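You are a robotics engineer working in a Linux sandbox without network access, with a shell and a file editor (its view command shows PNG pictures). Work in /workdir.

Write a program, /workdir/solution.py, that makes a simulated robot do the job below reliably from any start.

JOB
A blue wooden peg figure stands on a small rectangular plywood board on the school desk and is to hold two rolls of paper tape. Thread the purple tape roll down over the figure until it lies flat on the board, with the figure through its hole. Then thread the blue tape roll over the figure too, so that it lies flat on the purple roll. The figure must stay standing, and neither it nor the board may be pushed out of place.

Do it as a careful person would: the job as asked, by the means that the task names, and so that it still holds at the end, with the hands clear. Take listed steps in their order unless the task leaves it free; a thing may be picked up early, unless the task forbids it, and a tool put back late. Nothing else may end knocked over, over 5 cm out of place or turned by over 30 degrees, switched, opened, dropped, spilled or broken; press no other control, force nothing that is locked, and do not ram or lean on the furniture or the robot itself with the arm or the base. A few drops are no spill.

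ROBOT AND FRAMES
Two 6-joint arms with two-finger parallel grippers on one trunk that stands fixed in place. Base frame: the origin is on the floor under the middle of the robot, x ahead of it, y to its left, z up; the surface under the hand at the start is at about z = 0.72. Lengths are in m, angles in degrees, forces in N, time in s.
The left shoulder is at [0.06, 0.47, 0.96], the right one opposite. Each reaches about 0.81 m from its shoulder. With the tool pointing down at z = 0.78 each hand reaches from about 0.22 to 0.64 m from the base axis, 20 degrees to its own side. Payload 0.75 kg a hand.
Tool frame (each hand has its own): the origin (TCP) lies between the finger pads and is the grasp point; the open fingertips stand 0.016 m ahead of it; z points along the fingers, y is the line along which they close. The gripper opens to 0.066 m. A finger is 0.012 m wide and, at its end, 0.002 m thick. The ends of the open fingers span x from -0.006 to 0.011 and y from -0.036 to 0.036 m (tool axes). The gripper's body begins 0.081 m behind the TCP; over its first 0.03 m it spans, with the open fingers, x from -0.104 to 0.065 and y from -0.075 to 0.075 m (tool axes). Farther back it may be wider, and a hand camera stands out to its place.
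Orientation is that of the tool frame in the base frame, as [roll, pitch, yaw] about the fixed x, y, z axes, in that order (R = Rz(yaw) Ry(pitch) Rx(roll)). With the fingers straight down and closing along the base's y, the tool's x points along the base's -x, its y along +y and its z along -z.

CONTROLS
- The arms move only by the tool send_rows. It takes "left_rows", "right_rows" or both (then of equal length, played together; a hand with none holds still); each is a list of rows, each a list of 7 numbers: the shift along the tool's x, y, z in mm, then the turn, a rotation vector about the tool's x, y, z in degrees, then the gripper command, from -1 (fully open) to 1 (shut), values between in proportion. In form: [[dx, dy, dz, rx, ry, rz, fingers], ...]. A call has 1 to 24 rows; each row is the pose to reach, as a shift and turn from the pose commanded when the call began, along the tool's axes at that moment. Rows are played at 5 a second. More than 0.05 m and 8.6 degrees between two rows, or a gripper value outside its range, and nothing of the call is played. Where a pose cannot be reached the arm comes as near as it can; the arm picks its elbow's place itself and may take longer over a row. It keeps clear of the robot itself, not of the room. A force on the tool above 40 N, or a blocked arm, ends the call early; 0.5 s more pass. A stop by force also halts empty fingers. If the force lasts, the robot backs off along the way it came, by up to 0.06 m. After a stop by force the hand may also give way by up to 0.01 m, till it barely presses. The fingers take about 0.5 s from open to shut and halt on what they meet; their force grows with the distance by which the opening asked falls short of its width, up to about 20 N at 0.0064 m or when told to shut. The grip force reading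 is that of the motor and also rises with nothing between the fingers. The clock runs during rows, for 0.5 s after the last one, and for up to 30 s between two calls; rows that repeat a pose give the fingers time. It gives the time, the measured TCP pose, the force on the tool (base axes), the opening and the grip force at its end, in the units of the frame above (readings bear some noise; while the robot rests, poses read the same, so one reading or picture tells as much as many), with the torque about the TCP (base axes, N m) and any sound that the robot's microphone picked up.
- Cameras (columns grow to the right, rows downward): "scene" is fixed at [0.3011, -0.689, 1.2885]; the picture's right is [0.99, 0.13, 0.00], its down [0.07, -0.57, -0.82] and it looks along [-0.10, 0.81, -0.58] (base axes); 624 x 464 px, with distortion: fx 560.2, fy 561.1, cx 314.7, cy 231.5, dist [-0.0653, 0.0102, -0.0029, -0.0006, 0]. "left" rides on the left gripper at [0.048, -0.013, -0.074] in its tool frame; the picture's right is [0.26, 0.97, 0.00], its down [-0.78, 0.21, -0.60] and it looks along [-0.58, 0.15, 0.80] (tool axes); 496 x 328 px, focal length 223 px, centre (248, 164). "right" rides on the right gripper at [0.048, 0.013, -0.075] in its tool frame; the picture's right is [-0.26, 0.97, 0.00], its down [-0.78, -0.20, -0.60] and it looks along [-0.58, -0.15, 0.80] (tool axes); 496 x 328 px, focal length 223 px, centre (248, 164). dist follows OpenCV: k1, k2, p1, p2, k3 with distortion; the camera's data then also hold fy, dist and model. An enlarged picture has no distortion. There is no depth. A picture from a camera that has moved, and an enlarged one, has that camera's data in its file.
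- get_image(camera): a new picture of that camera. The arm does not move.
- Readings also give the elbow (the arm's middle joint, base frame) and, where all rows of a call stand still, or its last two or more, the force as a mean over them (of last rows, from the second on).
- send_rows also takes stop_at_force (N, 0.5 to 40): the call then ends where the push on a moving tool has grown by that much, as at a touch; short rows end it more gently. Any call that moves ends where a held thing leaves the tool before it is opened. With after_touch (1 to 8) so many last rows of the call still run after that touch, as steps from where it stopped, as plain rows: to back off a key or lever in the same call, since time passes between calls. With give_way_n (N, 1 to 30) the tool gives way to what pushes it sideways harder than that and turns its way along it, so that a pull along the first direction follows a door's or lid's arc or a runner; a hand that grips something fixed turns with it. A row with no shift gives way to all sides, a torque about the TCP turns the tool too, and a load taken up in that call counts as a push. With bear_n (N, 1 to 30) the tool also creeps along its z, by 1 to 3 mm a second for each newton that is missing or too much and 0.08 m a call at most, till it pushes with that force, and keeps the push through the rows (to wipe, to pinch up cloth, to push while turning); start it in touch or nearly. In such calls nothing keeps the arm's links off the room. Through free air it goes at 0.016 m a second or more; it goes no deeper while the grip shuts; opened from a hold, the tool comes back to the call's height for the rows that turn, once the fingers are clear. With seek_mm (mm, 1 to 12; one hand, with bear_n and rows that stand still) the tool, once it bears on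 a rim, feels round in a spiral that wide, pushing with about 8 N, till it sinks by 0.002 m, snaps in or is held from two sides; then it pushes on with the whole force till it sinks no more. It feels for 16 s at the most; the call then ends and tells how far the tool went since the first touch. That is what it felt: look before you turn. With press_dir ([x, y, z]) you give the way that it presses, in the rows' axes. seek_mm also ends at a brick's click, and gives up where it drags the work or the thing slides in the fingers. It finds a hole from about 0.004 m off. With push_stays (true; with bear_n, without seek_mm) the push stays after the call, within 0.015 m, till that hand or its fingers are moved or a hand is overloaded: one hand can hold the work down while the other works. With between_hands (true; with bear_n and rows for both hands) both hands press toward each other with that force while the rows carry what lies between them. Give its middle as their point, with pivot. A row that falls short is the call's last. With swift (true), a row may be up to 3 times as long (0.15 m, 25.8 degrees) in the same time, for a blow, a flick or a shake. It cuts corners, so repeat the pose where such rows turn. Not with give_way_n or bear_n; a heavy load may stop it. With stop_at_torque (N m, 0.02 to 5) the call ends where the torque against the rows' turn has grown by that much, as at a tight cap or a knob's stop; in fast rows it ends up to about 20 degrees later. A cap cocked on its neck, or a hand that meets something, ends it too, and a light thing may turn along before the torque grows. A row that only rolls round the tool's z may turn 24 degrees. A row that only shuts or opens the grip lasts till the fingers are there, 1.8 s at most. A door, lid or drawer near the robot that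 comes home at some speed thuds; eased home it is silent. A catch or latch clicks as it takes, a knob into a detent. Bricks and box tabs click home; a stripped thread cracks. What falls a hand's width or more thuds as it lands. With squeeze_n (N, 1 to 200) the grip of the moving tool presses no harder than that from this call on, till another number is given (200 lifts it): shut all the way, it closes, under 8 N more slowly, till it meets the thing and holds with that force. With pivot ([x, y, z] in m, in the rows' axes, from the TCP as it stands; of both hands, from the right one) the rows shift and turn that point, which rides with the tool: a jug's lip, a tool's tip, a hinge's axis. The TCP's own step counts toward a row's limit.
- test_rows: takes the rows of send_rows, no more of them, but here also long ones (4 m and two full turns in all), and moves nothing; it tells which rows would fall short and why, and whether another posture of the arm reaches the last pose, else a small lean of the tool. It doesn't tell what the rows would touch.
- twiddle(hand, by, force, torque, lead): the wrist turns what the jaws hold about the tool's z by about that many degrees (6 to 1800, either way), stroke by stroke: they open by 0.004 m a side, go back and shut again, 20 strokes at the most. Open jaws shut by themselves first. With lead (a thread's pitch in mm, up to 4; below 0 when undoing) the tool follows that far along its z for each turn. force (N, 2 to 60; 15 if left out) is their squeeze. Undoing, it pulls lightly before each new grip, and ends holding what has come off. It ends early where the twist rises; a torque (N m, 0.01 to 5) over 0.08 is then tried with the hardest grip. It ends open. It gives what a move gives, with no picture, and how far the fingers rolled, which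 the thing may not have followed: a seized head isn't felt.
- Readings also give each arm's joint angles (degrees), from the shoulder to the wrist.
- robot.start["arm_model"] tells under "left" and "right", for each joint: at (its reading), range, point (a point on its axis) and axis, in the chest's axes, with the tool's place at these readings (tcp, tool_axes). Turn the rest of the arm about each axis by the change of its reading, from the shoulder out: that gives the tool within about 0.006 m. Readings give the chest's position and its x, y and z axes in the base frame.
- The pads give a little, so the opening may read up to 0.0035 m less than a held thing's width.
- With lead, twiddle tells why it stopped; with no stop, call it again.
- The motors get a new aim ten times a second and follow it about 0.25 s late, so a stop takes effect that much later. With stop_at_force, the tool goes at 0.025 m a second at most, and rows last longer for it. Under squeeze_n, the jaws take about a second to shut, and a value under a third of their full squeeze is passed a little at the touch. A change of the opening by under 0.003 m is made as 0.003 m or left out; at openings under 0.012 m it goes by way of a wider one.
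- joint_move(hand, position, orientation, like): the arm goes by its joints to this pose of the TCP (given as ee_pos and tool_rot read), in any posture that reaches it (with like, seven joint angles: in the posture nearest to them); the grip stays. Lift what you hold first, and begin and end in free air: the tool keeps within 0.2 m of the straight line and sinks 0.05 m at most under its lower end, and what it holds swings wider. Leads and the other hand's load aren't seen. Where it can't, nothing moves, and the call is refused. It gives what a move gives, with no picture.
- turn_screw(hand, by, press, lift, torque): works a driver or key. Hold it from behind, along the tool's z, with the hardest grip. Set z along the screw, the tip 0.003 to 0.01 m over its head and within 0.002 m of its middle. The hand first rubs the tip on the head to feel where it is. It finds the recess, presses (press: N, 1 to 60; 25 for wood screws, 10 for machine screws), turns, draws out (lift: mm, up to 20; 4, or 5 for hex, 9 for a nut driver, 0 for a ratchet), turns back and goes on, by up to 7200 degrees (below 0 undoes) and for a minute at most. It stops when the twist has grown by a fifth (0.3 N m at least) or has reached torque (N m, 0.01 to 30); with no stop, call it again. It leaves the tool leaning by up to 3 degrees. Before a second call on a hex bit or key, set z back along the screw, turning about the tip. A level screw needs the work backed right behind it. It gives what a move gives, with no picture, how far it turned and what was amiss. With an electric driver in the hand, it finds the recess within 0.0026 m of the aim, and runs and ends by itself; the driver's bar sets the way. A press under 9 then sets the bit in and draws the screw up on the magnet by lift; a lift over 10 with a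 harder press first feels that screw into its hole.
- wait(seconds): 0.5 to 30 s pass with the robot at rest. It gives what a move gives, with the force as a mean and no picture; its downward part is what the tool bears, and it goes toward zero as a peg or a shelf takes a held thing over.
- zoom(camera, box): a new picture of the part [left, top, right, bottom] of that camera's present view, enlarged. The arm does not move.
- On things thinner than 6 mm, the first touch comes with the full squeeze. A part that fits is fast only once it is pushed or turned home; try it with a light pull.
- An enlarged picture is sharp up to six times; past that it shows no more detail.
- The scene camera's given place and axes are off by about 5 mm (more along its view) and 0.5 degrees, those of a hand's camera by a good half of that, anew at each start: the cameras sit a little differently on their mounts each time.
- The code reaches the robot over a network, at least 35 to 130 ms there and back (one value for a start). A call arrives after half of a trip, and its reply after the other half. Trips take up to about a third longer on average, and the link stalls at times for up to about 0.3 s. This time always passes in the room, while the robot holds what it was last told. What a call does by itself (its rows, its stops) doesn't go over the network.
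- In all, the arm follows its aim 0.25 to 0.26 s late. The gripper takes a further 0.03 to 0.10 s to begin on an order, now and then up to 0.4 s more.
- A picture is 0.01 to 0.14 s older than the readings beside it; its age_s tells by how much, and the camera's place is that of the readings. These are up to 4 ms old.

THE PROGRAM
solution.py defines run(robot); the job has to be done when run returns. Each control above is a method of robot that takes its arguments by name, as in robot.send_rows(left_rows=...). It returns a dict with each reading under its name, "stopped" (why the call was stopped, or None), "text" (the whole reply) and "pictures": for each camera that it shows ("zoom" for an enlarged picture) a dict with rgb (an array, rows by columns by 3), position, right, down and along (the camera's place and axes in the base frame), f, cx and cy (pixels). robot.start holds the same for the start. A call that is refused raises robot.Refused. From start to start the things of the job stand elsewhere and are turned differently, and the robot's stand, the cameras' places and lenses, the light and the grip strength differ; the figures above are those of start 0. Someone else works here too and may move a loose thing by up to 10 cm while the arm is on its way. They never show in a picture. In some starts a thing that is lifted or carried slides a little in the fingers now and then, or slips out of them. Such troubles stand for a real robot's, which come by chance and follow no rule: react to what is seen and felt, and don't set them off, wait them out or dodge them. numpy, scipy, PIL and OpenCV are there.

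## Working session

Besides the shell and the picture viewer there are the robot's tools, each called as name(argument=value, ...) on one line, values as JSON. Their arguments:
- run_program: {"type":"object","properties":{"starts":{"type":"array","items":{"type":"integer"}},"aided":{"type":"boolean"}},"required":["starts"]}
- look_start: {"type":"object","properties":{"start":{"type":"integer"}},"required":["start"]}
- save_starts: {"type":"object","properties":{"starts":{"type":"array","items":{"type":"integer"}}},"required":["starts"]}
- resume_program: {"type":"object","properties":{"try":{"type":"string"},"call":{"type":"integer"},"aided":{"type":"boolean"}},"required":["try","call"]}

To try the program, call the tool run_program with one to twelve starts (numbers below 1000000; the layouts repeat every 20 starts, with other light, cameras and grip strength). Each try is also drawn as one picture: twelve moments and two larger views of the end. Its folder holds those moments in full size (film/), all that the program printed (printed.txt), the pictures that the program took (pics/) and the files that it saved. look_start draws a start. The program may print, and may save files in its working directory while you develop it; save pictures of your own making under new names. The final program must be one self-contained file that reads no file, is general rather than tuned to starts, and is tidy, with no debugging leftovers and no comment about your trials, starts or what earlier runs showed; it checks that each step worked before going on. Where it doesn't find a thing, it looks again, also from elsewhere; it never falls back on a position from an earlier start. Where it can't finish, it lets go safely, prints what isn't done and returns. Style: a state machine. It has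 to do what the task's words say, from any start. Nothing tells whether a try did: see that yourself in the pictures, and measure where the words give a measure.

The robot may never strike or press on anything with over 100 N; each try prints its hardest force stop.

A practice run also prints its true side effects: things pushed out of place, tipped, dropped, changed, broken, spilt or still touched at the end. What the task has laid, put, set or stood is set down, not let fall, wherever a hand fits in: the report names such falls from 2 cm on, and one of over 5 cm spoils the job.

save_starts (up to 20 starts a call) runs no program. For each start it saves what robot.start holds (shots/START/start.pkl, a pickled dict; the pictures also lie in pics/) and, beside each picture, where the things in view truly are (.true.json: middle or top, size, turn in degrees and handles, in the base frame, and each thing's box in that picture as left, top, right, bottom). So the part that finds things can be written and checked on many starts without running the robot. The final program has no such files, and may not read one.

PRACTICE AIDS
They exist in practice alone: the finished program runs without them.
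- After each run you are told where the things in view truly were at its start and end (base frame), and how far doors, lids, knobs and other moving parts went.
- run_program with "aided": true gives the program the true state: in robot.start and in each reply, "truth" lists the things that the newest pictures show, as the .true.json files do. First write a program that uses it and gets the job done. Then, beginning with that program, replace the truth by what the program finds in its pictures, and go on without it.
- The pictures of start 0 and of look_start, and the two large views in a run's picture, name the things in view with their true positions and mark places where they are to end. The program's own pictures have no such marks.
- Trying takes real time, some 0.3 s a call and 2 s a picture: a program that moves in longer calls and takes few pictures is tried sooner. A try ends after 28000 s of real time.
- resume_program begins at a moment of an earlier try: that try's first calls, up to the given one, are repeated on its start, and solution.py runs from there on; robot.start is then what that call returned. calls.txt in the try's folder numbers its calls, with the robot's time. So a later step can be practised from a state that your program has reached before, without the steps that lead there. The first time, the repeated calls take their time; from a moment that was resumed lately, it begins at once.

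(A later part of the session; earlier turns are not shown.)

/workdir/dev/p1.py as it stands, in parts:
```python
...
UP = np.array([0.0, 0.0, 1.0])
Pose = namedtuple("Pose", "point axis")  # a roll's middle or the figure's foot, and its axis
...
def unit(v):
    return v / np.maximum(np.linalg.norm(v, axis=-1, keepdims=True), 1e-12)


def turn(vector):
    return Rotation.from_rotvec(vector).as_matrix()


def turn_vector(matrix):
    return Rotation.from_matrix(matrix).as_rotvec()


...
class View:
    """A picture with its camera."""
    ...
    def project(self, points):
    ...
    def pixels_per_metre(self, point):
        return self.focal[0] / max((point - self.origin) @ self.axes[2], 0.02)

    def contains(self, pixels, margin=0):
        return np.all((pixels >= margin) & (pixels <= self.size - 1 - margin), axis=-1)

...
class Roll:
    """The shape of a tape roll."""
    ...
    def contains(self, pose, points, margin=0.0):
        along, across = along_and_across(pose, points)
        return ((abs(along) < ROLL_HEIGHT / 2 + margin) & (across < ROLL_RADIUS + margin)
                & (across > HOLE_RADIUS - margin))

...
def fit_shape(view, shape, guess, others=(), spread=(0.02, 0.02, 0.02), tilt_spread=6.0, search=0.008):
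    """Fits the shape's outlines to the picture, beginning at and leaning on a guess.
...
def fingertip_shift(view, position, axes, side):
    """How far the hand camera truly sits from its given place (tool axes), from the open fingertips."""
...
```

View /workdir/pics/s.png

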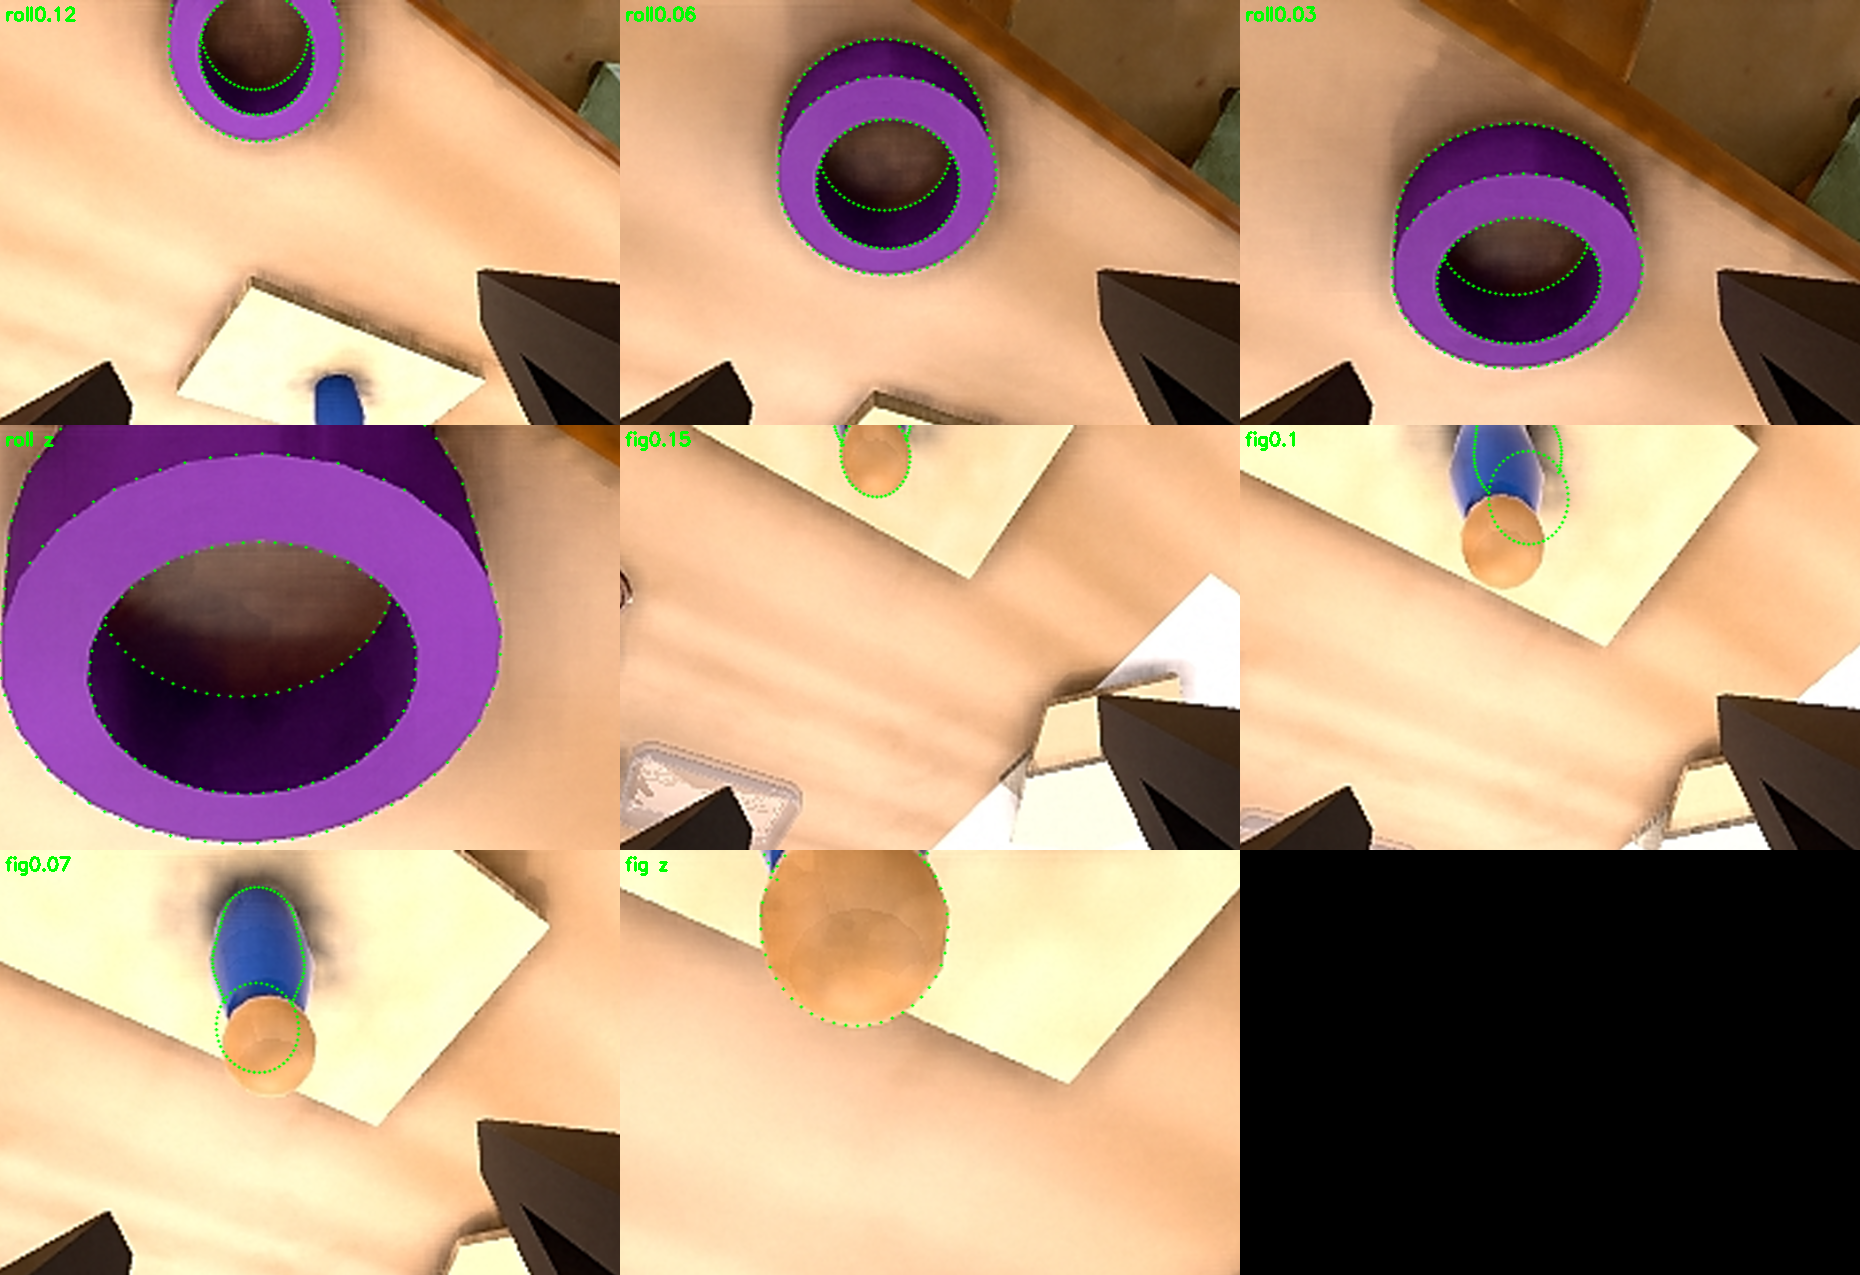

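```bash
cd /workdir; cat > dev/p2.py <<'E'

# --------------------------------------------------------------------------------------- arms

def tool_axes(heading, lean):
    """Fingers down, leaning towards the heading, and closing level across it."""
    c, s, upright, out = np.cos(heading), np.sin(heading), np.cos(lean), np.sin(lean)
    return np.array([[-upright * c, -upright * s, -out], [-s, c, 0], [out * c, out * s, -upright]]).T


class Arm:
    """One arm. Moves lead each joint by the angle that its friction makes it trail."""
    JOINTS = [0, 1, 3, 4, 5, 6]
    TRAIL = np.radians([0.2, 0.95, 0.45, 0.2, 0.22, 0.2])
    STILL = np.radians([0.025, 0.04, 0.04, 0.15, 0.06, 0.2])  # a joint stays put for less than this

    def __init__(self, robot, side):
        self.robot, self.side = robot, side
        model, chest = robot.start["arm_model"][side], np.array(robot.start["chest position"])
        self.zero = np.radians(model["at"])[self.JOINTS]
        self.pivots = np.array(model["point"])[self.JOINTS] + chest
        self.hinges = unit(np.array(model["axis"])[self.JOINTS])
        self.shoulder = self.pivots[1]
        self.read(robot.start)
        self.home = self.position, self.axes
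        self.command = self.position, self.axes
        self.bias = np.zeros(6)
        self.trail = self.TRAIL.copy()
        self.doubt = np.array([np.diag([1.0, 0.1])] * 6)
        self.grip = -1.0

    def read(self, reply):
        self.position = np.array(reply[f"{self.side}_ee_pos"])
        self.axes = Rotation.from_euler("xyz", reply[f"{self.side}_tool_rot"], degrees=True).as_matrix()
        self.angles = np.radians(reply[f"{self.side}_joint angles"])[self.JOINTS]
        self.gap = reply[f"{self.side}_finger_gap"]

    def forward(self, angles):
        rotation, shift, lines = np.eye(3), np.zeros(3), []
        for hinge, pivot, angle in zip(self.hinges, self.pivots, angles - self.zero):
            lines.append((rotation @ hinge, rotation @ pivot + shift))
            bend = turn(hinge * angle)
            shift, rotation = shift + rotation @ (pivot - bend @ pivot), rotation @ bend
        position = rotation @ self.home[0] + shift
        hinges, pivots = np.array(lines).transpose(1, 0, 2)
        return position, rotation @ self.home[1], np.hstack([np.cross(hinges, position - pivots), hinges]).T

    def inverse(self, position, axes, angles):
        weight = np.array([1, 1, 1, 0.1, 0.1, 0.1])
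        for _ in range(12):
            here, facing, jacobian = self.forward(angles)
            error = np.append(position - here, turn_vector(axes @ facing.T)) * weight
            if np.abs(error).max() < 2e-5:
                break
            jacobian = jacobian * weight[:, None]
            angles = angles + np.clip(np.linalg.solve(jacobian.T @ jacobian + 2e-4 * np.eye(6),
                                                      jacobian.T @ error), -0.2, 0.2)
        return angles

    def heading(self, point):
        return np.arctan2(point[1] - self.shoulder[1], point[0] - self.shoulder[0])

    def play(self, poses, grips=None, **options):
        """Sends poses as rows. Returns why the arm was stopped, or None."""
        grips = [self.grip] * len(poses) if grips is None else grips
        for first in range(0, len(poses), 24):
            origin, axes = self.command
            rows = [[*map(float, axes.T @ (p - origin) * 1000), *map(float, np.degrees(turn_vector(axes.T @ a))),
                     float(grip)] for (p, a), grip in zip(poses[first:first + 24], grips[first:first + 24])]
            reply = self.robot.send_rows(**{f"{self.side}_rows": rows}, **options)
            self.read(reply)
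            self.grip = rows[-1][-1]
            if reply["stopped"]:
                self.command = self.position, self.axes
                return reply["stopped"]
            self.command = poses[first + len(rows) - 1]
        return None

    def move(self, position, axes=None, pace=0.025):
        """Moves the tool along a straight line, by about pace a row. Returns a stop's reason or None."""
        axes = self.axes if axes is None else axes
        way, swing = position - self.position, turn_vector(axes @ self.axes.T)
        count = int(np.ceil(max(1.5, np.linalg.norm(way) / pace, np.linalg.norm(swing) / np.radians(4))))
        path = [self.inverse(self.position, self.axes, self.angles)]
        for share in (1 - np.cos(np.pi * np.arange(1, count + 1) / count)) / 2:
            path.append(self.inverse(self.position + share * way, turn(share * swing) @ self.axes, path[-1]))
        path = np.array(path)
        moving = np.ptp(path, axis=0) > self.STILL
        senses = np.sign(np.diff(path, axis=0)) * moving
        aims = np.where(moving, path, path[0]) + self.bias
        aims += self.trail * np.vstack([0.8 * senses[0], senses])
        stop = self.play([self.forward(aim)[:2] for aim in [*aims, aims[-1]]])
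        if not stop:
            self.learn(aims[-1], senses[-1], np.linalg.norm(way))
        return stop

    def learn(self, aim, senses, distance):
        """Updates each joint's bias and trail from where it came to rest (a Kalman filter a joint)."""
        lag = np.clip(aim - self.inverse(self.position, self.axes, self.angles), -0.04, 0.04)
        for joint, sense in enumerate(senses):
            self.doubt[joint] += np.diag([0.01 + 2 * distance, 0.003 + 0.2 * distance])
            if sense:
                row = np.array([1.0, sense])
                gain = self.doubt[joint] @ row / (row @ self.doubt[joint] @ row + 0.06)
                surprise = lag[joint] - self.bias[joint] - sense * self.trail[joint]
                self.bias[joint] += gain[0] * surprise
                self.trail[joint] = np.clip(self.trail[joint] + gain[1] * surprise, 0, 2.5 * self.TRAIL[joint])
                self.doubt[joint] -= np.outer(gain, row @ self.doubt[joint])

    def settle(self, position, axes=None, tolerance=0.001, pace=0.025):
        axes = self.axes if axes is None else axes
        for _ in range(4):
            stop = self.move(position, axes, pace)
            if stop or np.linalg.norm(position - self.position) < tolerance:
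                break
        return stop

    def set_grip(self, *grips, **options):
        return self.play([self.command] * len(grips), grips, **options)

E
cat > dev/e2.py <<'E'
import pickle
np.set_printoptions(precision=1,suppress=True,linewidth=200)
LOG=[]
_mv=Arm.move
def mv(self,position,axes=None,pace=0.025):
    p0=self.position.copy(); ax=self.axes if axes is None else axes
    r=_mv(self,position,axes,pace)
    h=self.heading(position); H=turn(UP*h)
    print('  move',self.side,H.T@(position-p0)*1000,'err',H.T@(self.position-position)*1000,np.degrees(H.T@turn_vector(self.axes@ax.T)),'bias',np.degrees(self.bias)*10,'trail',np.degrees(self.trail)*10,r or '')
    return r
Arm.move=mv
def pic(robot,arm,tag,box=None,cam=None,**kw):
    cam=cam or arm.side
    r=robot.get_image(camera=cam) if box is None else robot.zoom(camera=cam,box=[int(b) for b in box])
    p=r['pictures'][cam if box is None else 'zoom']
    LOG.append(dict(kind='pic',tag=tag,side=arm.side,cam=cam,pic=p,p=arm.position.copy(),R=arm.axes.copy(),truth=r.get('truth'),**kw))
    return p,r.get('truth')
def near(truth,name,p):
    return min([t for t in truth if t['name']==name],key=lambda t:np.linalg.norm(np.array(t['centre'])-p))
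def run(robot):
    try: go(robot)
    finally: pickle.dump(LOG,open('log.pkl','wb'))
def go(robot):
    arms={s:Arm(robot,s) for s in ('right','left')}
    T=robot.start['truth']
    rolls=sorted([np.array(t['centre']) for t in T if t['name']=='paper tape roll'],key=lambda c:c[1])
    fig=np.array(near(T,'wooden peg figure',np.zeros(3))['centre']); fig[2]=0.728
    for level,(colour,c) in enumerate(zip(('purple','blue'),rolls)):
        need={s:max(np.linalg.norm((x-a.shoulder)[:2]) for x in (c,fig)) for s,a in arms.items()}
        side=min(need,key=need.get); arm=arms[side]; other=arms['left' if side=='right' else 'right']
        lean=np.arcsin(np.clip((need[side]-0.585)/0.2,0.17,0.6)); print(colour,side,np.degrees(lean))
        park=np.array([0.33,0.33*np.sign(other.shoulder[1]),1.0]); other.move(park,tool_axes(other.heading(park),0.1))
        R=tool_axes(arm.heading(c),lean); grip=np.array([0.003,0,0.016])-(R.T@UP)*(-0.0045+0.005*np.sin(lean))*-1*0
        grip=np.array([0.003,0,0.012-0.005*np.tan(lean)])
        c=c.copy(); c[2]=0.7275; pose=Pose(c,UP); sh=Roll(colour); shifts=[]
        arm.move(np.array([*c[:2],0.88]),R)
        for h in (0.06,0.025,0.0):
            arm.settle(pose.point+UP*h-R@grip,R,pace=0.015)
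            p,tr=pic(robot,arm,f'{colour} pick {h}')
            d=fingertip_shift(View(p),arm.position,arm.axes,side)
            if d is not None and h>0: shifts.append(d)
            shift=np.median(shifts,0)
            v=View(p,arm.axes@shift)
            f=fit_shape(v,sh,pose,search=0.015); f=fit_shape(v,sh,f.pose); pose=f.pose
            print('tip',d if d is None else d*1000,'roll err',(pose.point-near(tr,'paper tape roll',c)['centre'])*1000,np.degrees(pose.axis[:2]),f.support,f.overlap)
        uv=v.project(fig+UP*0.03); s=v.pixels_per_metre(fig)*0.04
        if v.contains(uv,s*1.5): pic(robot,arm,'side',[uv[0]-1.5*s,uv[1]-s,uv[0]+1.5*s,uv[1]+s],shift=shift)
        arm.set_grip(1,1,1); print('gap',arm.gap)
        arm.settle(arm.position+UP*0.1,R); print('gap',arm.gap)
        R=tool_axes(arm.heading(fig),lean)
        goal=fig+UP*0.095-R@grip
        arm.settle(goal,R)
        for h in (0.095,0.095,0.08,0.068,0.056,0.046,0.036,0.026,0.018,0.0085):
            h=max(h,0.0085+0.015*level)
            goal[2]+=0
            p,tr=pic(robot,arm,f'{colour} h',[110,0,386,230] if h>0.05 else [110,40,386,260],shift=shift,colour=colour)
            t=near(tr,'paper tape roll',arm.position); print('true roll',(np.array(t['centre'])-fig)*1000,t['tilt'],'fig',near(tr,'wooden peg figure',fig)['centre'],near(tr,'wooden peg figure',fig)['tilt'],'read',(arm.position+arm.axes@grip-t['centre'])*1000)
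            arm.settle(arm.position+fig+UP*h-t['centre'],R,tolerance=0.0008,pace=0.005)
            if h<0.009+0.015*level: break
        p,tr=pic(robot,arm,f'{colour} end',[110,40,386,260],shift=shift,colour=colour)
        arm.set_grip(0,-0.6,-1,-1)
        arm.move(arm.position+UP*0.09,R,pace=0.012)
        p,tr=pic(robot,arm,f'{colour} after',shift=shift,colour=colour)
        arm.move(arm.position+UP*0.08,R)
E
cat dev/p1.py dev/p2.py dev/e2.py > solution.py
```

```text
(no output)
```

run_program(starts=[1], aided=true)

```text
start 1: the program crashed; ended at 76 s after 34 calls; force stops 0; side effects: none; picture: runs/004_start1/film.png
truly, at the start (base frame, m): paper tape roll middle [0.467, -0.232, 0.727], turned -71.0 degrees; plywood plaque middle [0.51, -0.06, 0.724], turned -90.0 degrees; paper tape roll middle [0.419, 0.163, 0.727], turned 173.0 degrees; wooden peg figure middle [0.51, -0.06, 0.758], turned -90.0 degrees; plywood offcut middle [0.608, 0.159, 0.729], turned -115.0 degrees; plywood offcut middle [0.631, 0.181, 0.735], turned -39.0 degrees; plywood offcut middle [0.62, 0.172, 0.723], turned -70.0 degrees; twine reel middle [0.592, -0.265, 0.736], turned -86.0 degrees
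truly, at the end (base frame, m): paper tape roll middle [0.534, -0.247, 0.727], turned -68.0 degrees; plywood plaque middle [0.51, -0.06, 0.724], turned -90.0 degrees; paper tape roll middle [0.419, 0.163, 0.727], turned 173.0 degrees; wooden peg figure middle [0.51, -0.06, 0.758], turned -90.0 degrees; stapler arm middle [0.564, 0.506, 0.835], turned to -0.0 degrees (shut 0.0, open 16.0); plywood star middle [0.488, 0.506, 0.726], turned -68.0 degrees; stapler middle [0.565, 0.508, 0.803], turned -112.0 degrees; clear box middle [0.595, 0.388, 0.754], turned -90.0 degrees; lamp shade middle [0.778, -0.205, 1.164], turned to 0.0 degrees (shut -50.0, open 50.0); clear box middle [0.55, 0.508, 0.754], turned -90.0 degrees; clear bead case lid middle [0.658, 0.388, 0.803], turned to -0.0 degrees (shut 0.0, open 105.0); wooden bead middle [0.623, 0.366, 0.735], turned -77.0 degrees; wooden bead middle [0.62, 0.389, 0.735], turned -102.0 degrees; button middle [0.632, -0.131, 0.722], turned -96.0 degrees; plywood offcut middle [0.608, 0.159, 0.729], turned -115.0 degrees; wooden bead middle [0.62, 0.41, 0.735], turned -66.0 degrees
truly, parts that move: stapler arm turns from 0 (shut) to 16 (open) degrees: -0 at the start, -0 to -0 on the way, -0 at the end; clear bead case lid turns from 0 (shut) to 105 (open) degrees: -0 at the start, -0 to -0 on the way, -0 at the end; stool seat turns from 0 (shut) to 3600 (open) degrees: -0 at the start, -0 to -0 on the way, -0 at the end; lamp shade turns from -50 (shut) to 50 (open) degrees: 0 at the start, 0 to 0 on the way, 0 at the end
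3   0.1] bias [ -0.5 -10.2   4.8   1.1  -3.1  -0.9] trail [ 1.1 12.2  2.8  1.3  0.9  3.2] 
  move right [ 45.2  -0.7 -21. ] err [-38.7  -0.1  21.5] [  0.3 -24.2   0.2] bias [ -0.3 -10.2   4.8   1.1  -3.1  -0.9] trail [ 1.1 12.2  2.8  1.3  0.9  3.2] 
  move right [ 38.7   0.1 -21.5] err [-35.6  -1.3   9.2] [ -0.1 -24.3   0.3] bias [  0.  -10.2   4.8   1.4  -3.1  -0.9] trail [ 1.1 12.2  2.8  1.2  0.9  3.2] 
true roll [-91. 223.  -1.] 0 fig [0.51, -0.06, 0.758] 0 read [ 50.1 -61.6 201.5]
  move right [ -52.2 -235.1   96. ] err [-10.2  -0.3 -27.4] [ 0.2 -2.4  0. ] bias [ 0.9  7.7  4.8 -0.5 18.6  1.8] trail [ 0.9 14.5  2.8  1.4  3.4  2.5] 
  move right [10.2  0.3 27.4] err [-10.7  -0.1 -12.2] [ 0.  -3.9  0.2] bias [ 1.2 -0.9  4.8 -1.2 -1.6  1.8] trail [ 1.  20.8  2.8  1.5  5.5  2.5] 
  move right [10.7  0.1 12.2] err [-3.9  1.2 13.7] [ 0.3 -9.1 -0.3] bias [ 1.1 -1.5  4.8 -1.2 -3.1  0.4] trail [ 1.  21.   2.8  1.5  5.5  1.6] 
  move right [  3.9  -1.2 -13.7] err [ -7.6   1.  -25.5] [ 0.2 -3.2 -0.3] bias [  1.1   0.2 -16.7  -2.1   6.7   0.4] trail [ 1.  22.   5.4  1.6  5.5  1.6] 
true roll [  24. -187.   -1.] 0 fig [0.51, -0.06, 0.758] 0 read [ 17.  118.4 271.4]
  move right [124.2 141.8  81. ] err [-86.8   0.3 -23.8] [  0.  -15.6  -0.3] bias [  0.4   0.2 -16.7  -0.    6.7   0.1] trail [ 0.9 22.   5.4  1.4  5.5  1.5] 
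Traceback (most recent call last):
  File "solution.py", line 481, in run
    try: go(robot)
         ~~^^^^^^^
  File "solution.py", line 518, in go
    arm.settle(arm.position+fig+UP*h-t['centre'],R,tolerance=0.0008,pace=0.005)
    ~~~~~~~~~~^^^^^^^^^^^^^^^^^^^^^^^^^^^^^^^^^^^^^^^^^^^^^^^^^^^^^^^^^^^^^^^^^
  File "solution.py", line 453, in settle
    stop = self.move(position, axes, pace)
  File "solution.py", line 467, in mv
    r=_mv(self,position,axes,pace)
  File "solution.py", line 432, in move
    stop = self.play([self.forward(aim)[:2] for aim in [*aims, aims[-1]]])
  File "solution.py", line 410, in play
    reply = self.robot.send_rows(**{f"{self.side}_rows": rows}, **options)
Refused: row 6 steps farther than a row can; nothing moved
```

```bash
cd /workdir; head -32 runs/004_start1/printed.txt | sed 's/  */ /g' | cut -c1-200; cat runs/004_start1/calls.txt | head -20 | tr '\n' ';'
```

```text
purple right 9.787819056713978
 move left [-105.3 190.2 -45. ] err [-1.6 -1. 1.2] [-0.5 -0.4 0.3] bias [ 1.2 5.2 -3.2 -4.5 1.3 -0. ] trail [1.9 9. 4.2 1.5 2.1 2. ] 
 move right [ 88.6 -141.9 -189.2] err [-0.2 1.3 -2. ] [ 0.4 0.4 -0.2] bias [ 0. -3. 1.6 -4. -1.9 0.5] trail [2. 9.2 4.3 1.6 2.4 2. ] 
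 move right [ 1.2 -1.3 -79. ] err [ 0.1 0.1 -0.3] [ 0. -0.2 0.4] bias [ 0. -2.7 0.5 -4.6 0.7 0.5] trail [2. 9.2 3.7 2. 2.1 2. ] 
tip [ 3.8 0.1 -2. ] roll err [-0.7 -0.8 0.5] [ 0.2 -1.4] 0.9663461538461539 0.926720947446336
 move right [ -1.1 -0.5 -34.7] err [-0.6 0.4 -0.4] [0.1 0.3 0.2] bias [-0. -3.2 1. -4.6 -1.2 2.5] trail [2. 9.2 3.8 2. 2.3 3. ] 
tip [ 3.8 -0. -2.6] roll err [-67.7 14.2 0.5] [ 0.2 -1.4] 0.0 0.0
 move right [ 0.6 -0.4 -24.6] err [0.4 1. 0.3] [ 0.2 -0. -0.1] bias [-0. -3.2 1.5 -6.5 -1.6 3. ] trail [2. 9.2 3.5 2.4 2.4 3.2] 
 move right [-0.4 -1. -0.3] err [ 0.2 -0.1 -0.2] [-0.1 0.1 0.3] bias [-0.1 -3.2 2. -6. -2.1 3. ] trail [2. 9.2 3.8 2.3 2.5 3.2] 
tip [ 3.9 0.2 -2.3] roll err [-76.4 13.8 36.9] [4. 0.3] 0.058823529411764705 0.12394705174488568
gap 0.0
 move right [ 0. 0. 100.] err [-1.8 -0.7 -6. ] [ 0.1 0.7 -0.1] bias [ 0.8 -7.2 1.4 -6.8 -1.6 3. ] trail [ 1.9 11.6 3.9 1.9 2.8 3.2] 
 move right [1.8 0.7 6. ] err [-0.8 0.9 -0.5] [-0. 0.3 0.2] bias [ 0.2 -7.4 1.5 -6.8 -2.6 3. ] trail [ 1.4 11.7 3.9 1.9 2.3 3.2] 
 move right [ 0.8 -0.9 0.5] err [ 0.9 -0.2 1.2] [ 0. -0.2 0.4] bias [ 0.4 -7.1 1.5 -6.8 -2.4 3. ] trail [ 1.3 11.6 3.9 1.9 2.1 3.2] 
 move right [-0.9 0.2 -1.2] err [0.9 0.6 0.4] [ 0. -0.2 -0.1] bias [ 0. -7.1 1.8 -6.8 -2.4 1. ] trail [ 1.1 11.6 4.1 1.9 2.1 2.9] 
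gap 0.0
 move right [147.5 99.1 -4.8] err [ 0.6 -1.3 -0.3] [-0.4 -0. -0.1] bias [-0.1 -8.8 4.7 -3.4 -3.6 -0.3] trail [ 1. 11.3 3.6 2.4 1.9 3.4] 
 move right [-0.6 1.3 0.3] err [-0.1 -0.2 -2.5] [-0.2 0.1 0. ] bias [-0.1 -9.7 4.1 -2.4 -2.5 -0.3] trail [ 1. 11.9 3.3 2.6 1.2 3.4] 
 move right [0.1 0.2 2.5] err [ 0.1 0.2 -0.3] [ 0. 0.1 -0. ] bias [ -0.2 -10.2 4.8 -2.4 -3.1 -0.3] trail [ 1.1 12.2 2.8 2.6 0.9 3.4] 
true roll [ 24. -187. -1.] 0 fig [0.51, -0.06, 0.758] 0 read [-24.1 187.2 95.7]
 move right [138.3 128.2 96. ] err [-67.6 -3. -26. ] [ -0.3 -12.6 -0.4] bias [ 0.3 -10.2 4.8 1.2 -3.1 -0.9] trail [ 1.2 12.2 2.8 1.3 0.9 3.2] 
 move right [67.6 3. 26. ] err [-45.2 0.7 21. ] [ 0.1 -22.3 0.1] bias [ -0.5 -10.2 4.8 1.1 -3.1 -0.9] trail [ 1.1 12.2 2.8 1.3 0.9 3.2] 
 move right [ 45.2 -0.7 -21. ] err [-38.7 -0.1 21.5] [ 0.3 -24.2 0.2] bias [ -0.3 -10.2 4.8 1.1 -3.1 -0.9] trail [ 1.1 12.2 2.8 1.3 0.9 3.2] 
 move right [ 38.7 0.1 -21.5] err [-35.6 -1.3 9.2] [ -0.1 -24.3 0.3] bias [ 0. -10.2 4.8 1.4 -3.1 -0.9] trail [ 1.1 12.2 2.8 1.2 0.9 3.2] 
true roll [-91. 223. -1.] 0 fig [0.51, -0.06, 0.758] 0 read [ 50.1 -61.6 201.5]
 move right [ -52.2 -235.1 96. ] err [-10.2 -0.3 -27.4] [ 0.2 -2.4 0. ] bias [ 0.9 7.7 4.8 -0.5 18.6 1.8] trail [ 0.9 14.5 2.8 1.4 3.4 2.5] 
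 move right [10.2 0.3 27.4] err [-10.7 -0.1 -12.2] [ 0. -3.9 0.2] bias [ 1.2 -0.9 4.8 -1.2 -1.6 1.8] trail [ 1. 20.8 2.8 1.5 5.5 2.5] 
 move right [10.7 0.1 12.2] err [-3.9 1.2 13.7] [ 0.3 -9.1 -0.3] bias [ 1.1 -1.5 4.8 -1.2 -3.1 0.4] trail [ 1. 21. 2.8 1.5 5.5 1.6] 
 move right [ 3.9 -1.2 -13.7] err [ -7.6 1. -25.5] [ 0.2 -3.2 -0.3] bias [ 1.1 0.2 -16.7 -2.1 6.7 0.4] trail [ 1. 22. 5.4 1.6 5.5 1.6] 
true roll [ 24. -187. -1.] 0 fig [0.51, -0.06, 0.758] 0 read [ 17. 118.4 271.4]
 move right [124.2 141.8 81. ] err [-86.8 0.3 -23.8] [ 0. -15.6 -0.3] bias [ 0.4 0.2 -16.7 -0. 6.7 0.1] trail [ 0.9 22. 5.4 1.4 5.5 1.5] 
Traceback (most recent call last):
1 2.8 s send_rows;2 6.0 s send_rows;3 8.3 s send_rows;4 8.4 s get_image;5 10.1 s send_rows;6 10.2 s get_image;7 11.6 s send_rows;8 13.1 s send_rows;9 13.2 s get_image;10 15.2 s send_rows;11 17.0 s send_rows;12 18.5 s send_rows;13 19.9 s send_rows;14 21.3 s send_rows;15 24.0 s send_rows;16 25.4 s send_rows;17 26.8 s send_rows;18 26.9 s zoom;19 32.6 s send_rows;20 37.5 s send_rows;
```

View /workdir/runs/004_start1/film.png

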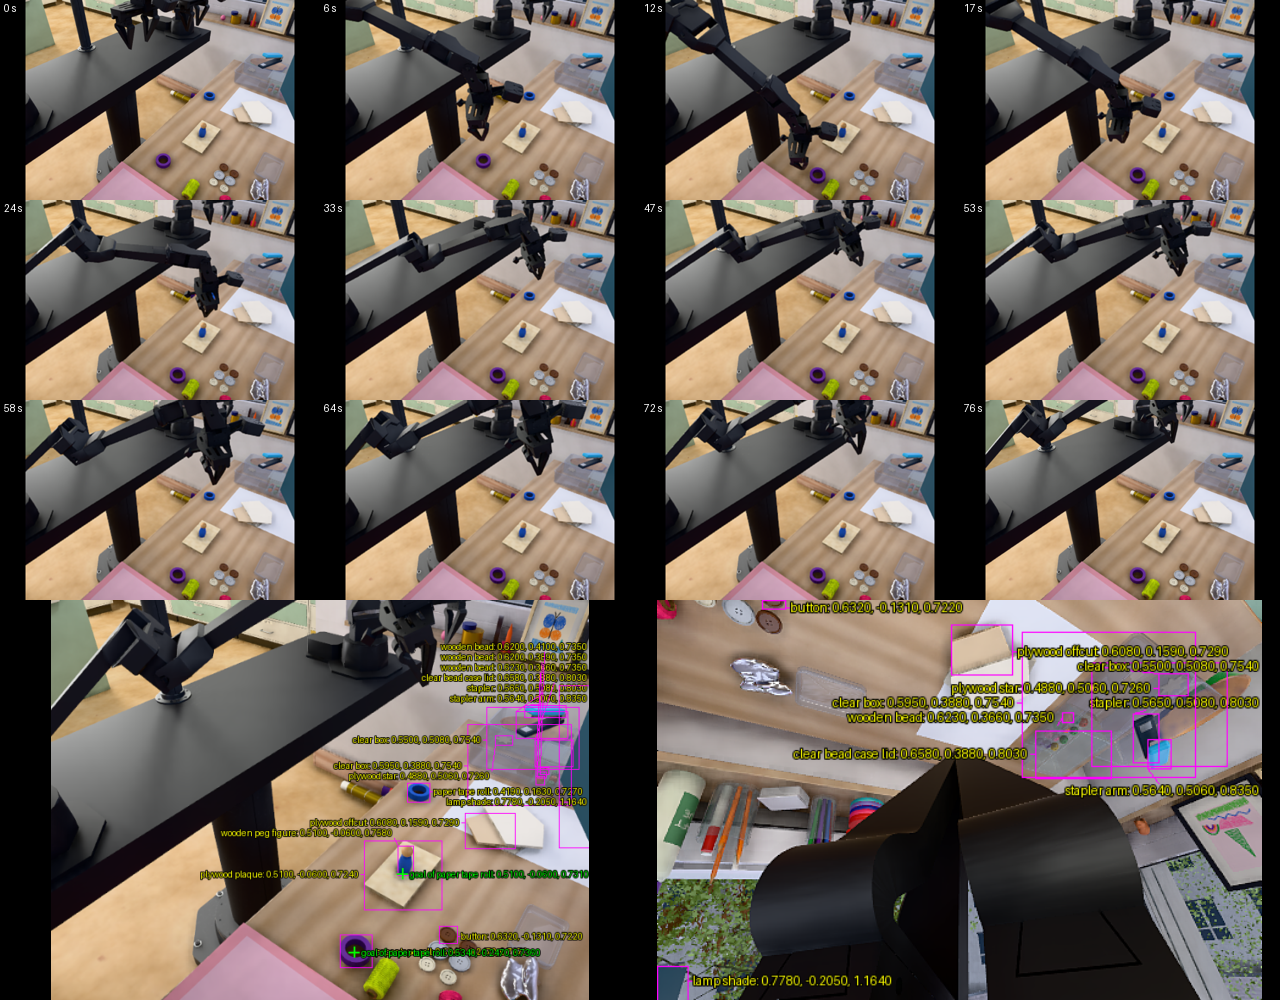

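```bash
cd /workdir; python - <<'E'
s=open('dev/e2.py').read()
s=s.replace("""        for h in (0.06,0.025,0.0):
""","""        hs=[0.06,0.025,0.0]
        while hs:
            h=hs.pop(0)
""")
s=s.replace("""f.support,f.overlap)
        uv=""","""f.support,f.overlap)
            if f.support<0.6:
                arm.move(arm.position+UP*0.06)
                p,tr=pic(robot,arm,'scene',cam='scene'); c=np.array(near(tr,'paper tape roll',c)['centre']); pose=Pose(c,UP); R=tool_axes(arm.heading(c),lean); hs=[0.06,0.025,0.0]
        uv=""")
s=s.replace("            arm.settle(arm.position+fig+UP*h-t['centre']","            if arm.gap<0.03: return\n            arm.settle(arm.position+fig+UP*h-t['centre']")
open('dev/e2.py','w').write(s)
E
cat dev/p1.py dev/p2.py dev/e2.py > solution.py
```

```text
(no output)
```

run_program(starts=[1,4], aided=true)

```text
start 1: the program ran to its end; ended at 178 s after 137 calls; force stops 1, the hardest at 40 N; side effects: none; picture: runs/005_start1/film.png
truly, at the start (base frame, m): paper tape roll middle [0.467, -0.232, 0.727], turned -71.0 degrees; plywood plaque middle [0.51, -0.06, 0.724], turned -90.0 degrees; paper tape roll middle [0.419, 0.163, 0.727], turned 173.0 degrees; wooden peg figure middle [0.51, -0.06, 0.758], turned -90.0 degrees; plywood offcut middle [0.608, 0.159, 0.729], turned -115.0 degrees; plywood offcut middle [0.631, 0.181, 0.735], turned -39.0 degrees; plywood offcut middle [0.62, 0.172, 0.723], turned -70.0 degrees; twine reel middle [0.592, -0.265, 0.736], turned -86.0 degrees
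truly, at the end (base frame, m): paper tape roll middle [0.508, -0.059, 0.735], turned -76.0 degrees; plywood plaque middle [0.507, -0.057, 0.724], turned -90.0 degrees; paper tape roll middle [0.511, -0.06, 0.75], turned 152.0 degrees; wooden peg figure middle [0.509, -0.059, 0.758], turned -92.0 degrees; button middle [0.632, -0.131, 0.722], turned -96.0 degrees; button middle [0.634, -0.166, 0.722], turned -99.0 degrees; button middle [0.668, -0.133, 0.722], turned -76.0 degrees; button middle [0.631, -0.198, 0.722], turned -73.0 degrees; button middle [0.668, -0.164, 0.722], turned -93.0 degrees; twine reel middle [0.592, -0.265, 0.736], turned -86.0 degrees; button middle [0.666, -0.198, 0.722], turned -90.0 degrees; plywood offcut middle [0.608, 0.159, 0.729], turned -115.0 degrees; bead tray middle [0.75, -0.05, 0.728], turned -90.0 degrees; crumpled foil middle [0.754, -0.144, 0.734], turned -88.0 degrees; twine reel middle [0.693, -0.252, 0.736], turned -65.0 degrees; plywood offcut middle [0.62, 0.172, 0.723], turned -70.0 degrees
truly, parts that move: stapler arm turns from 0 (shut) to 16 (open) degrees: -0 at the start, -0 to -0 on the way, -0 at the end; clear bead case lid turns from 0 (shut) to 105 (open) degrees: -0 at the start, -0 to -0 on the way, -0 at the end; stool seat turns from 0 (shut) to 3600 (open) degrees: -0 at the start, -0 to -0 on the way, -0 at the end
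  9.1]
  move left [  0.  -0. -10.] err [-0.1  1.  -1.2] [ 0.3 -0.  -0.3] bias [-0.2 -5.8  0.2  1.4 -1.7 -2.8] trail [ 1.7 13.3  3.2  2.4  3.   2.4] 
  move left [ 0.1 -1.   1.2] err [1.3 0.9 4.8] [ 0.2 -0.3 -0.3] bias [-0.  -4.8  1.3  1.4 -2.5 -0.8] trail [ 1.8 12.8  2.6  2.4  2.6  2.9] 
  move left [-1.3 -0.9 -4.8] err [-0.2 -0.7 -2. ] [-0.2 -0.  -0.1] bias [-0.  -5.2  0.6  1.4 -1.3  0.3] trail [ 1.8 12.6  2.2  2.4  2.   3.1] 
  move left [0.2 0.7 2. ] err [-0.5  1.1 -0.3] [0.1 0.3 0.4] bias [-0.  -5.5  1.3  3.4 -2.7 -1.9] trail [ 1.8 12.7  1.9  1.8  1.3  2.6] 
true roll [ 0.  1. 44.] 13 fig [0.508, -0.058, 0.758] 0 read [ 4.2 -3.  10.8]
  move left [ 0.8 -0.6 -8. ] err [ 1.6 -0.   3.7] [-0.1 -0.5 -0.2] bias [ 0.3 -4.4  1.2  2.  -1.5 -0.1] trail [ 1.6 13.2  1.9  0.9  0.8  1.2] 
  move left [-1.6  0.  -3.7] err [ 0.1 -0.3 -0.1] [-0.1 -0.  -0.1] bias [ 0.3 -4.4  1.2  1.2 -1.3  0.6] trail [ 1.6 13.2  1.9  1.3  0.9  1.6] 
true roll [ 0.  0. 36.] 13 fig [0.51, -0.06, 0.758] 0 read [ 4.  -3.4 10.7]
  move left [  0.   0. -10.] err [ 0.2 -0.1  1.4] [-0.1 -0.2 -0.1] bias [ 0.4 -3.2 -0.8  0.3  0.2  1.5] trail [ 1.7 13.5  2.4  1.6  0.3  1.9] 
  move left [-0.2  0.1 -1.4] err [ 0.4 -0.2  1.3] [-0.1 -0.2 -0.1] bias [ 0.5 -2.4 -1.8 -0.4  1.2  2.2] trail [ 1.7 13.6  2.6  1.8  0.9  2.1] 
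  move left [-0.4  0.2 -1.3] err [0.6 0.1 1.3] [-0.2 -0.2  0.4] bias [ 0.5 -2.1 -2.  -0.3  1.8  0.7] trail [ 1.7 13.7  2.6  1.8  1.1  1.6] 
  move left [-0.6 -0.1 -1.3] err [ 1.  -0.1  1.1] [-0.2  0.1  0.3] bias [ 0.5 -3.2  1.2 -0.3 -0.4 -0.5] trail [ 1.7 13.4  1.8  1.8  0.3  2.5] 
true roll [ 1. -1. 27.] 13 fig [0.511, -0.061, 0.758] 0 read [ 3.6 -3.2 10.8]
  move left [-1.4 -0.1 -3.5] err [ 1.  -0.2  3.8] [ 0.1 -0.4 -0.3] bias [ 0.5 -1.4 -0.  -0.3  0.8  0.9] trail [ 1.7 12.2  1.   1.8  0.   1.8] 
  move left [-1.   0.2 -3.8] err [1.  0.2 2.8] [ 0.1 -0.2  0.2] bias [ 0.5 -0.9  0.5  1.2  0.5 -0.7] trail [ 1.7 12.5  0.7  1.4  0.   1. ] 
  move left [-1.  -0.2 -2.8] err [1.2 0.4 1.9] [ 0.2 -0.4  0.3] bias [ 0.2 -0.5  0.3  3.4  1.9 -2.7] trail [ 1.8 12.6  0.6  2.8  0.   1.9] 
  move left [-1.2 -0.4 -1.9] err [0.4 0.3 1.5] [-0.3 -0.  -0.2] bias [ 0.8 -0.3  0.3  1.   1.2 -0.7] trail [ 1.6 12.7  0.6  1.6  0.   1.1] 
  move left [ 0.  0. 90.] err [-2.1 -1.1 -7.4] [-0.1  0.6 -0.2] bias [ 0.5 -1.1 -6.4 -0.2  4.8  0.6] trail [ 1.5 12.9  1.9  1.9  0.5  1.4] 
  move left [ 0.  0. 80.] err [-1.   0.3 -2.4] [ 0.2  0.4 -0. ] bias [ 0.4 -0.6 -9.9  0.8  4.9  0.9] trail [ 1.5 13.   2.3  1.8  0.5  1.4]

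start 4: the program ran to its end; ended at 159 s after 128 calls; force stops 1, the hardest at 40 N; side effects: none; picture: runs/005_start4/film.png
truly, at the start (base frame, m): paper tape roll middle [0.394, -0.268, 0.727], turned 55.0 degrees; plywood plaque middle [0.46, -0.11, 0.724], turned -90.0 degrees; paper tape roll middle [0.395, 0.067, 0.727], turned -103.0 degrees; wooden peg figure middle [0.46, -0.11, 0.758], turned -90.0 degrees; twine reel middle [0.542, -0.315, 0.736], turned -86.0 degrees; pink paper middle [0.48, -0.48, 0.732], its own corners [[0.338, -0.382, 0.732], [0.342, -0.582, 0.732], [0.622, -0.578, 0.732], [0.618, -0.378, 0.732]], 100% lying open; plywood offcut middle [0.558, 0.109, 0.729], turned -115.0 degrees; pink folder middle [0.475, -0.48, 0.726], turned -88.0 degrees; plywood offcut middle [0.581, 0.131, 0.735], turned -39.0 degrees; plywood offcut middle [0.57, 0.122, 0.723], turned -70.0 degrees; button middle [0.581, -0.247, 0.722], turned -72.0 degrees; drawing paper middle [0.595, 0.168, 0.72], its own corners [[0.447, 0.273, 0.721], [0.446, 0.063, 0.721], [0.743, 0.063, 0.72], [0.743, 0.273, 0.72]], 100% lying open; twine reel middle [0.643, -0.302, 0.736], turned -65.0 degrees; button middle [0.584, -0.216, 0.722], turned -99.0 degrees; button middle [0.616, -0.247, 0.722], turned -90.0 degrees; button middle [0.582, -0.18, 0.722], turned -96.0 degrees
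truly, at the end (base frame, m): paper tape roll middle [0.46, -0.11, 0.735], turned 67.0 degrees; plywood plaque middle [0.46, -0.11, 0.724], turned -90.0 degrees; paper tape roll middle [0.461, -0.111, 0.75], turned -118.0 degrees; wooden peg figure middle [0.46, -0.11, 0.758], turned -90.0 degrees; button middle [0.582, -0.18, 0.722], turned -96.0 degrees; button middle [0.584, -0.216, 0.722], turned -99.0 degrees; button middle [0.618, -0.183, 0.722], turned -76.0 degrees; button middle [0.581, -0.247, 0.722], turned -72.0 degrees; stapler arm middle [0.514, 0.456, 0.835], turned to -0.0 degrees (shut 0.0, open 16.0); button middle [0.618, -0.214, 0.722], turned -93.0 degrees; twine reel middle [0.542, -0.315, 0.736], turned -86.0 degrees; button middle [0.616, -0.247, 0.722], turned -90.0 degrees; stapler middle [0.515, 0.458, 0.803], turned -112.0 degrees; plywood star middle [0.437, 0.456, 0.726], turned -68.0 degrees; bead tray middle [0.7, -0.1, 0.728], turned -90.0 degrees; plywood offcut middle [0.558, 0.109, 0.729], turned -115.0 degrees
truly, parts that move: clear bead case lid turns from 0 (shut) to 105 (open) degrees: -0 at the start, -0 to -0 on the way, -0 at the end; stapler arm turns from 0 (shut) to 16 (open) degrees: -0 at the start, -0 to -0 on the way, -0 at the end
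0.7 0.5 0.6] [-0.   0.1  0. ] bias [ 0.4 -1.2 -2.  -8.   0.5  5.1] trail [ 1.2 10.9  3.1  2.   0.9  2.7] 
  move right [-0.7 -0.5 -0.6] err [1.3 0.4 0.6] [ 0.1 -0.2  0.1] bias [ 0.4 -1.3 -1.5 -8.   0.9  5.1] trail [ 1.2 10.9  3.4  2.   0.8  2.7] 
  move right [-1.3 -0.4 -0.6] err [ 0.2 -0.1 -0. ] [ 0.  -0.1  0.2] bias [ 0.4 -1.3 -1.7 -8.6  1.6  6.5] trail [ 1.2 10.9  3.3  2.1  1.4  3.6] 
true roll [ 1.  0. 46.] 0 fig [0.46, -0.11, 0.758] 0 read [  0.8 -10.1  -3.2]
  move right [ -0.8   0.7 -10. ] err [-1.3  0.8 -1.5] [-0.   0.3 -0.4] bias [-0.2 -1.8 -2.2 -8.6  1.4  3.8] trail [ 0.9 10.8  3.2  2.1  1.4  2.5] 
  move right [ 1.3 -0.8  1.5] err [ 1.  -0.1  0. ] [ 0.  -0.3  0.3] bias [-0.  -1.8 -2.3 -9.6  2.7  5.8] trail [ 0.8 10.8  3.3  1.5  1.   1.3] 
  move right [-1.   0.1  0. ] err [ 0.9 -0.4  0.3] [ 0.  -0.3  0.4] bias [  0.3  -1.8  -2.3 -10.3   4.1   7.9] trail [ 0.9 10.8  3.3  2.   1.8  2.4] 
  move right [-0.9  0.4 -0.3] err [ 0.7 -0.7  0.4] [-0.1 -0.1 -0.1] bias [ 0.4 -1.8 -2.  -9.8  4.2  7.3] trail [ 1.  10.8  3.1  1.7  1.9  2.2] 
true roll [ 1.  0. 37.] 0 fig [0.46, -0.11, 0.758] 0 read [  0.8 -10.2  -3.8]
  move right [ -0.8   0.7 -11. ] err [-0.8  0.7 -0.1] [-0.1  0.3 -0.2] bias [-0.2 -1.8 -1.9 -8.6  3.   7.3] trail [ 0.8 10.8  3.2  2.4  2.5  2.2] 
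  move right [ 0.8 -0.7  0.1] err [0.5 0.5 0.4] [ 0.1 -0.1 -0.2] bias [-0.3 -1.8 -1.9 -8.9  3.4  6.7] trail [ 0.9 10.8  3.2  2.2  2.3  2.4] 
  move right [-0.5 -0.5 -0.4] err [-0.2  0.4  0.4] [ 0.1  0.1 -0.2] bias [-0.4 -1.8 -1.9 -8.9  2.9  6.7] trail [ 0.9 10.8  3.2  2.2  2.   2.4] 
true roll [-1.  0. 26.] 0 fig [0.46, -0.11, 0.758] 0 read [  1.3 -10.   -3.4]
  move right [ 0.8 -0.7 -2.5] err [-0.6 -0.9 -0.3] [ 0.1  0.1 -0.3] bias [-0.  -1.7 -2.5 -8.9  2.9  6.7] trail [ 0.8 10.8  3.4  2.2  2.   2.4] 
  move right [0.6 0.9 0.3] err [ 0.6 -0.5  0.8] [-0.1 -0.  -0.3] bias [-0.  -1.7 -1.9 -8.9  2.9  6.7] trail [ 0.8 10.8  3.2  2.2  2.   2.4] 
  move right [-0.6  0.5 -0.8] err [0.7 0.  0.4] [ 0.2 -0.2 -0.2] bias [ -0.   -1.7  -2.1 -10.1   3.8   6.7] trail [ 0.8 10.8  3.2  1.8  1.7  2.4] 
  move right [-0.7 -0.  -0.4] err [-0.3 -1.2  0.2] [-0.3  0.1  0.1] bias [ 0.1 -1.7 -2.1 -8.5  3.4  6.7] trail [ 0.8 10.8  3.2  0.8  1.5  2.4] 
  move right [ 0.  0. 90.] err [-1.5 -1.  -0.9] [-0.2  0.5  0.1] bias [ 0.4 -2.2 -1.9 -7.   0.4  6.7] trail [ 0.8 11.   3.1  1.1  1.   2.4] 
  move right [ 0.  0. 80.] err [-2.  -1.1  0.4] [-0.1 -0.1 -0.2] bias [ 0.9  1.4 -7.4 -6.   3.3  6.7] trail [ 0.7 10.5  3.8  1.2  1.4  2.4]
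```

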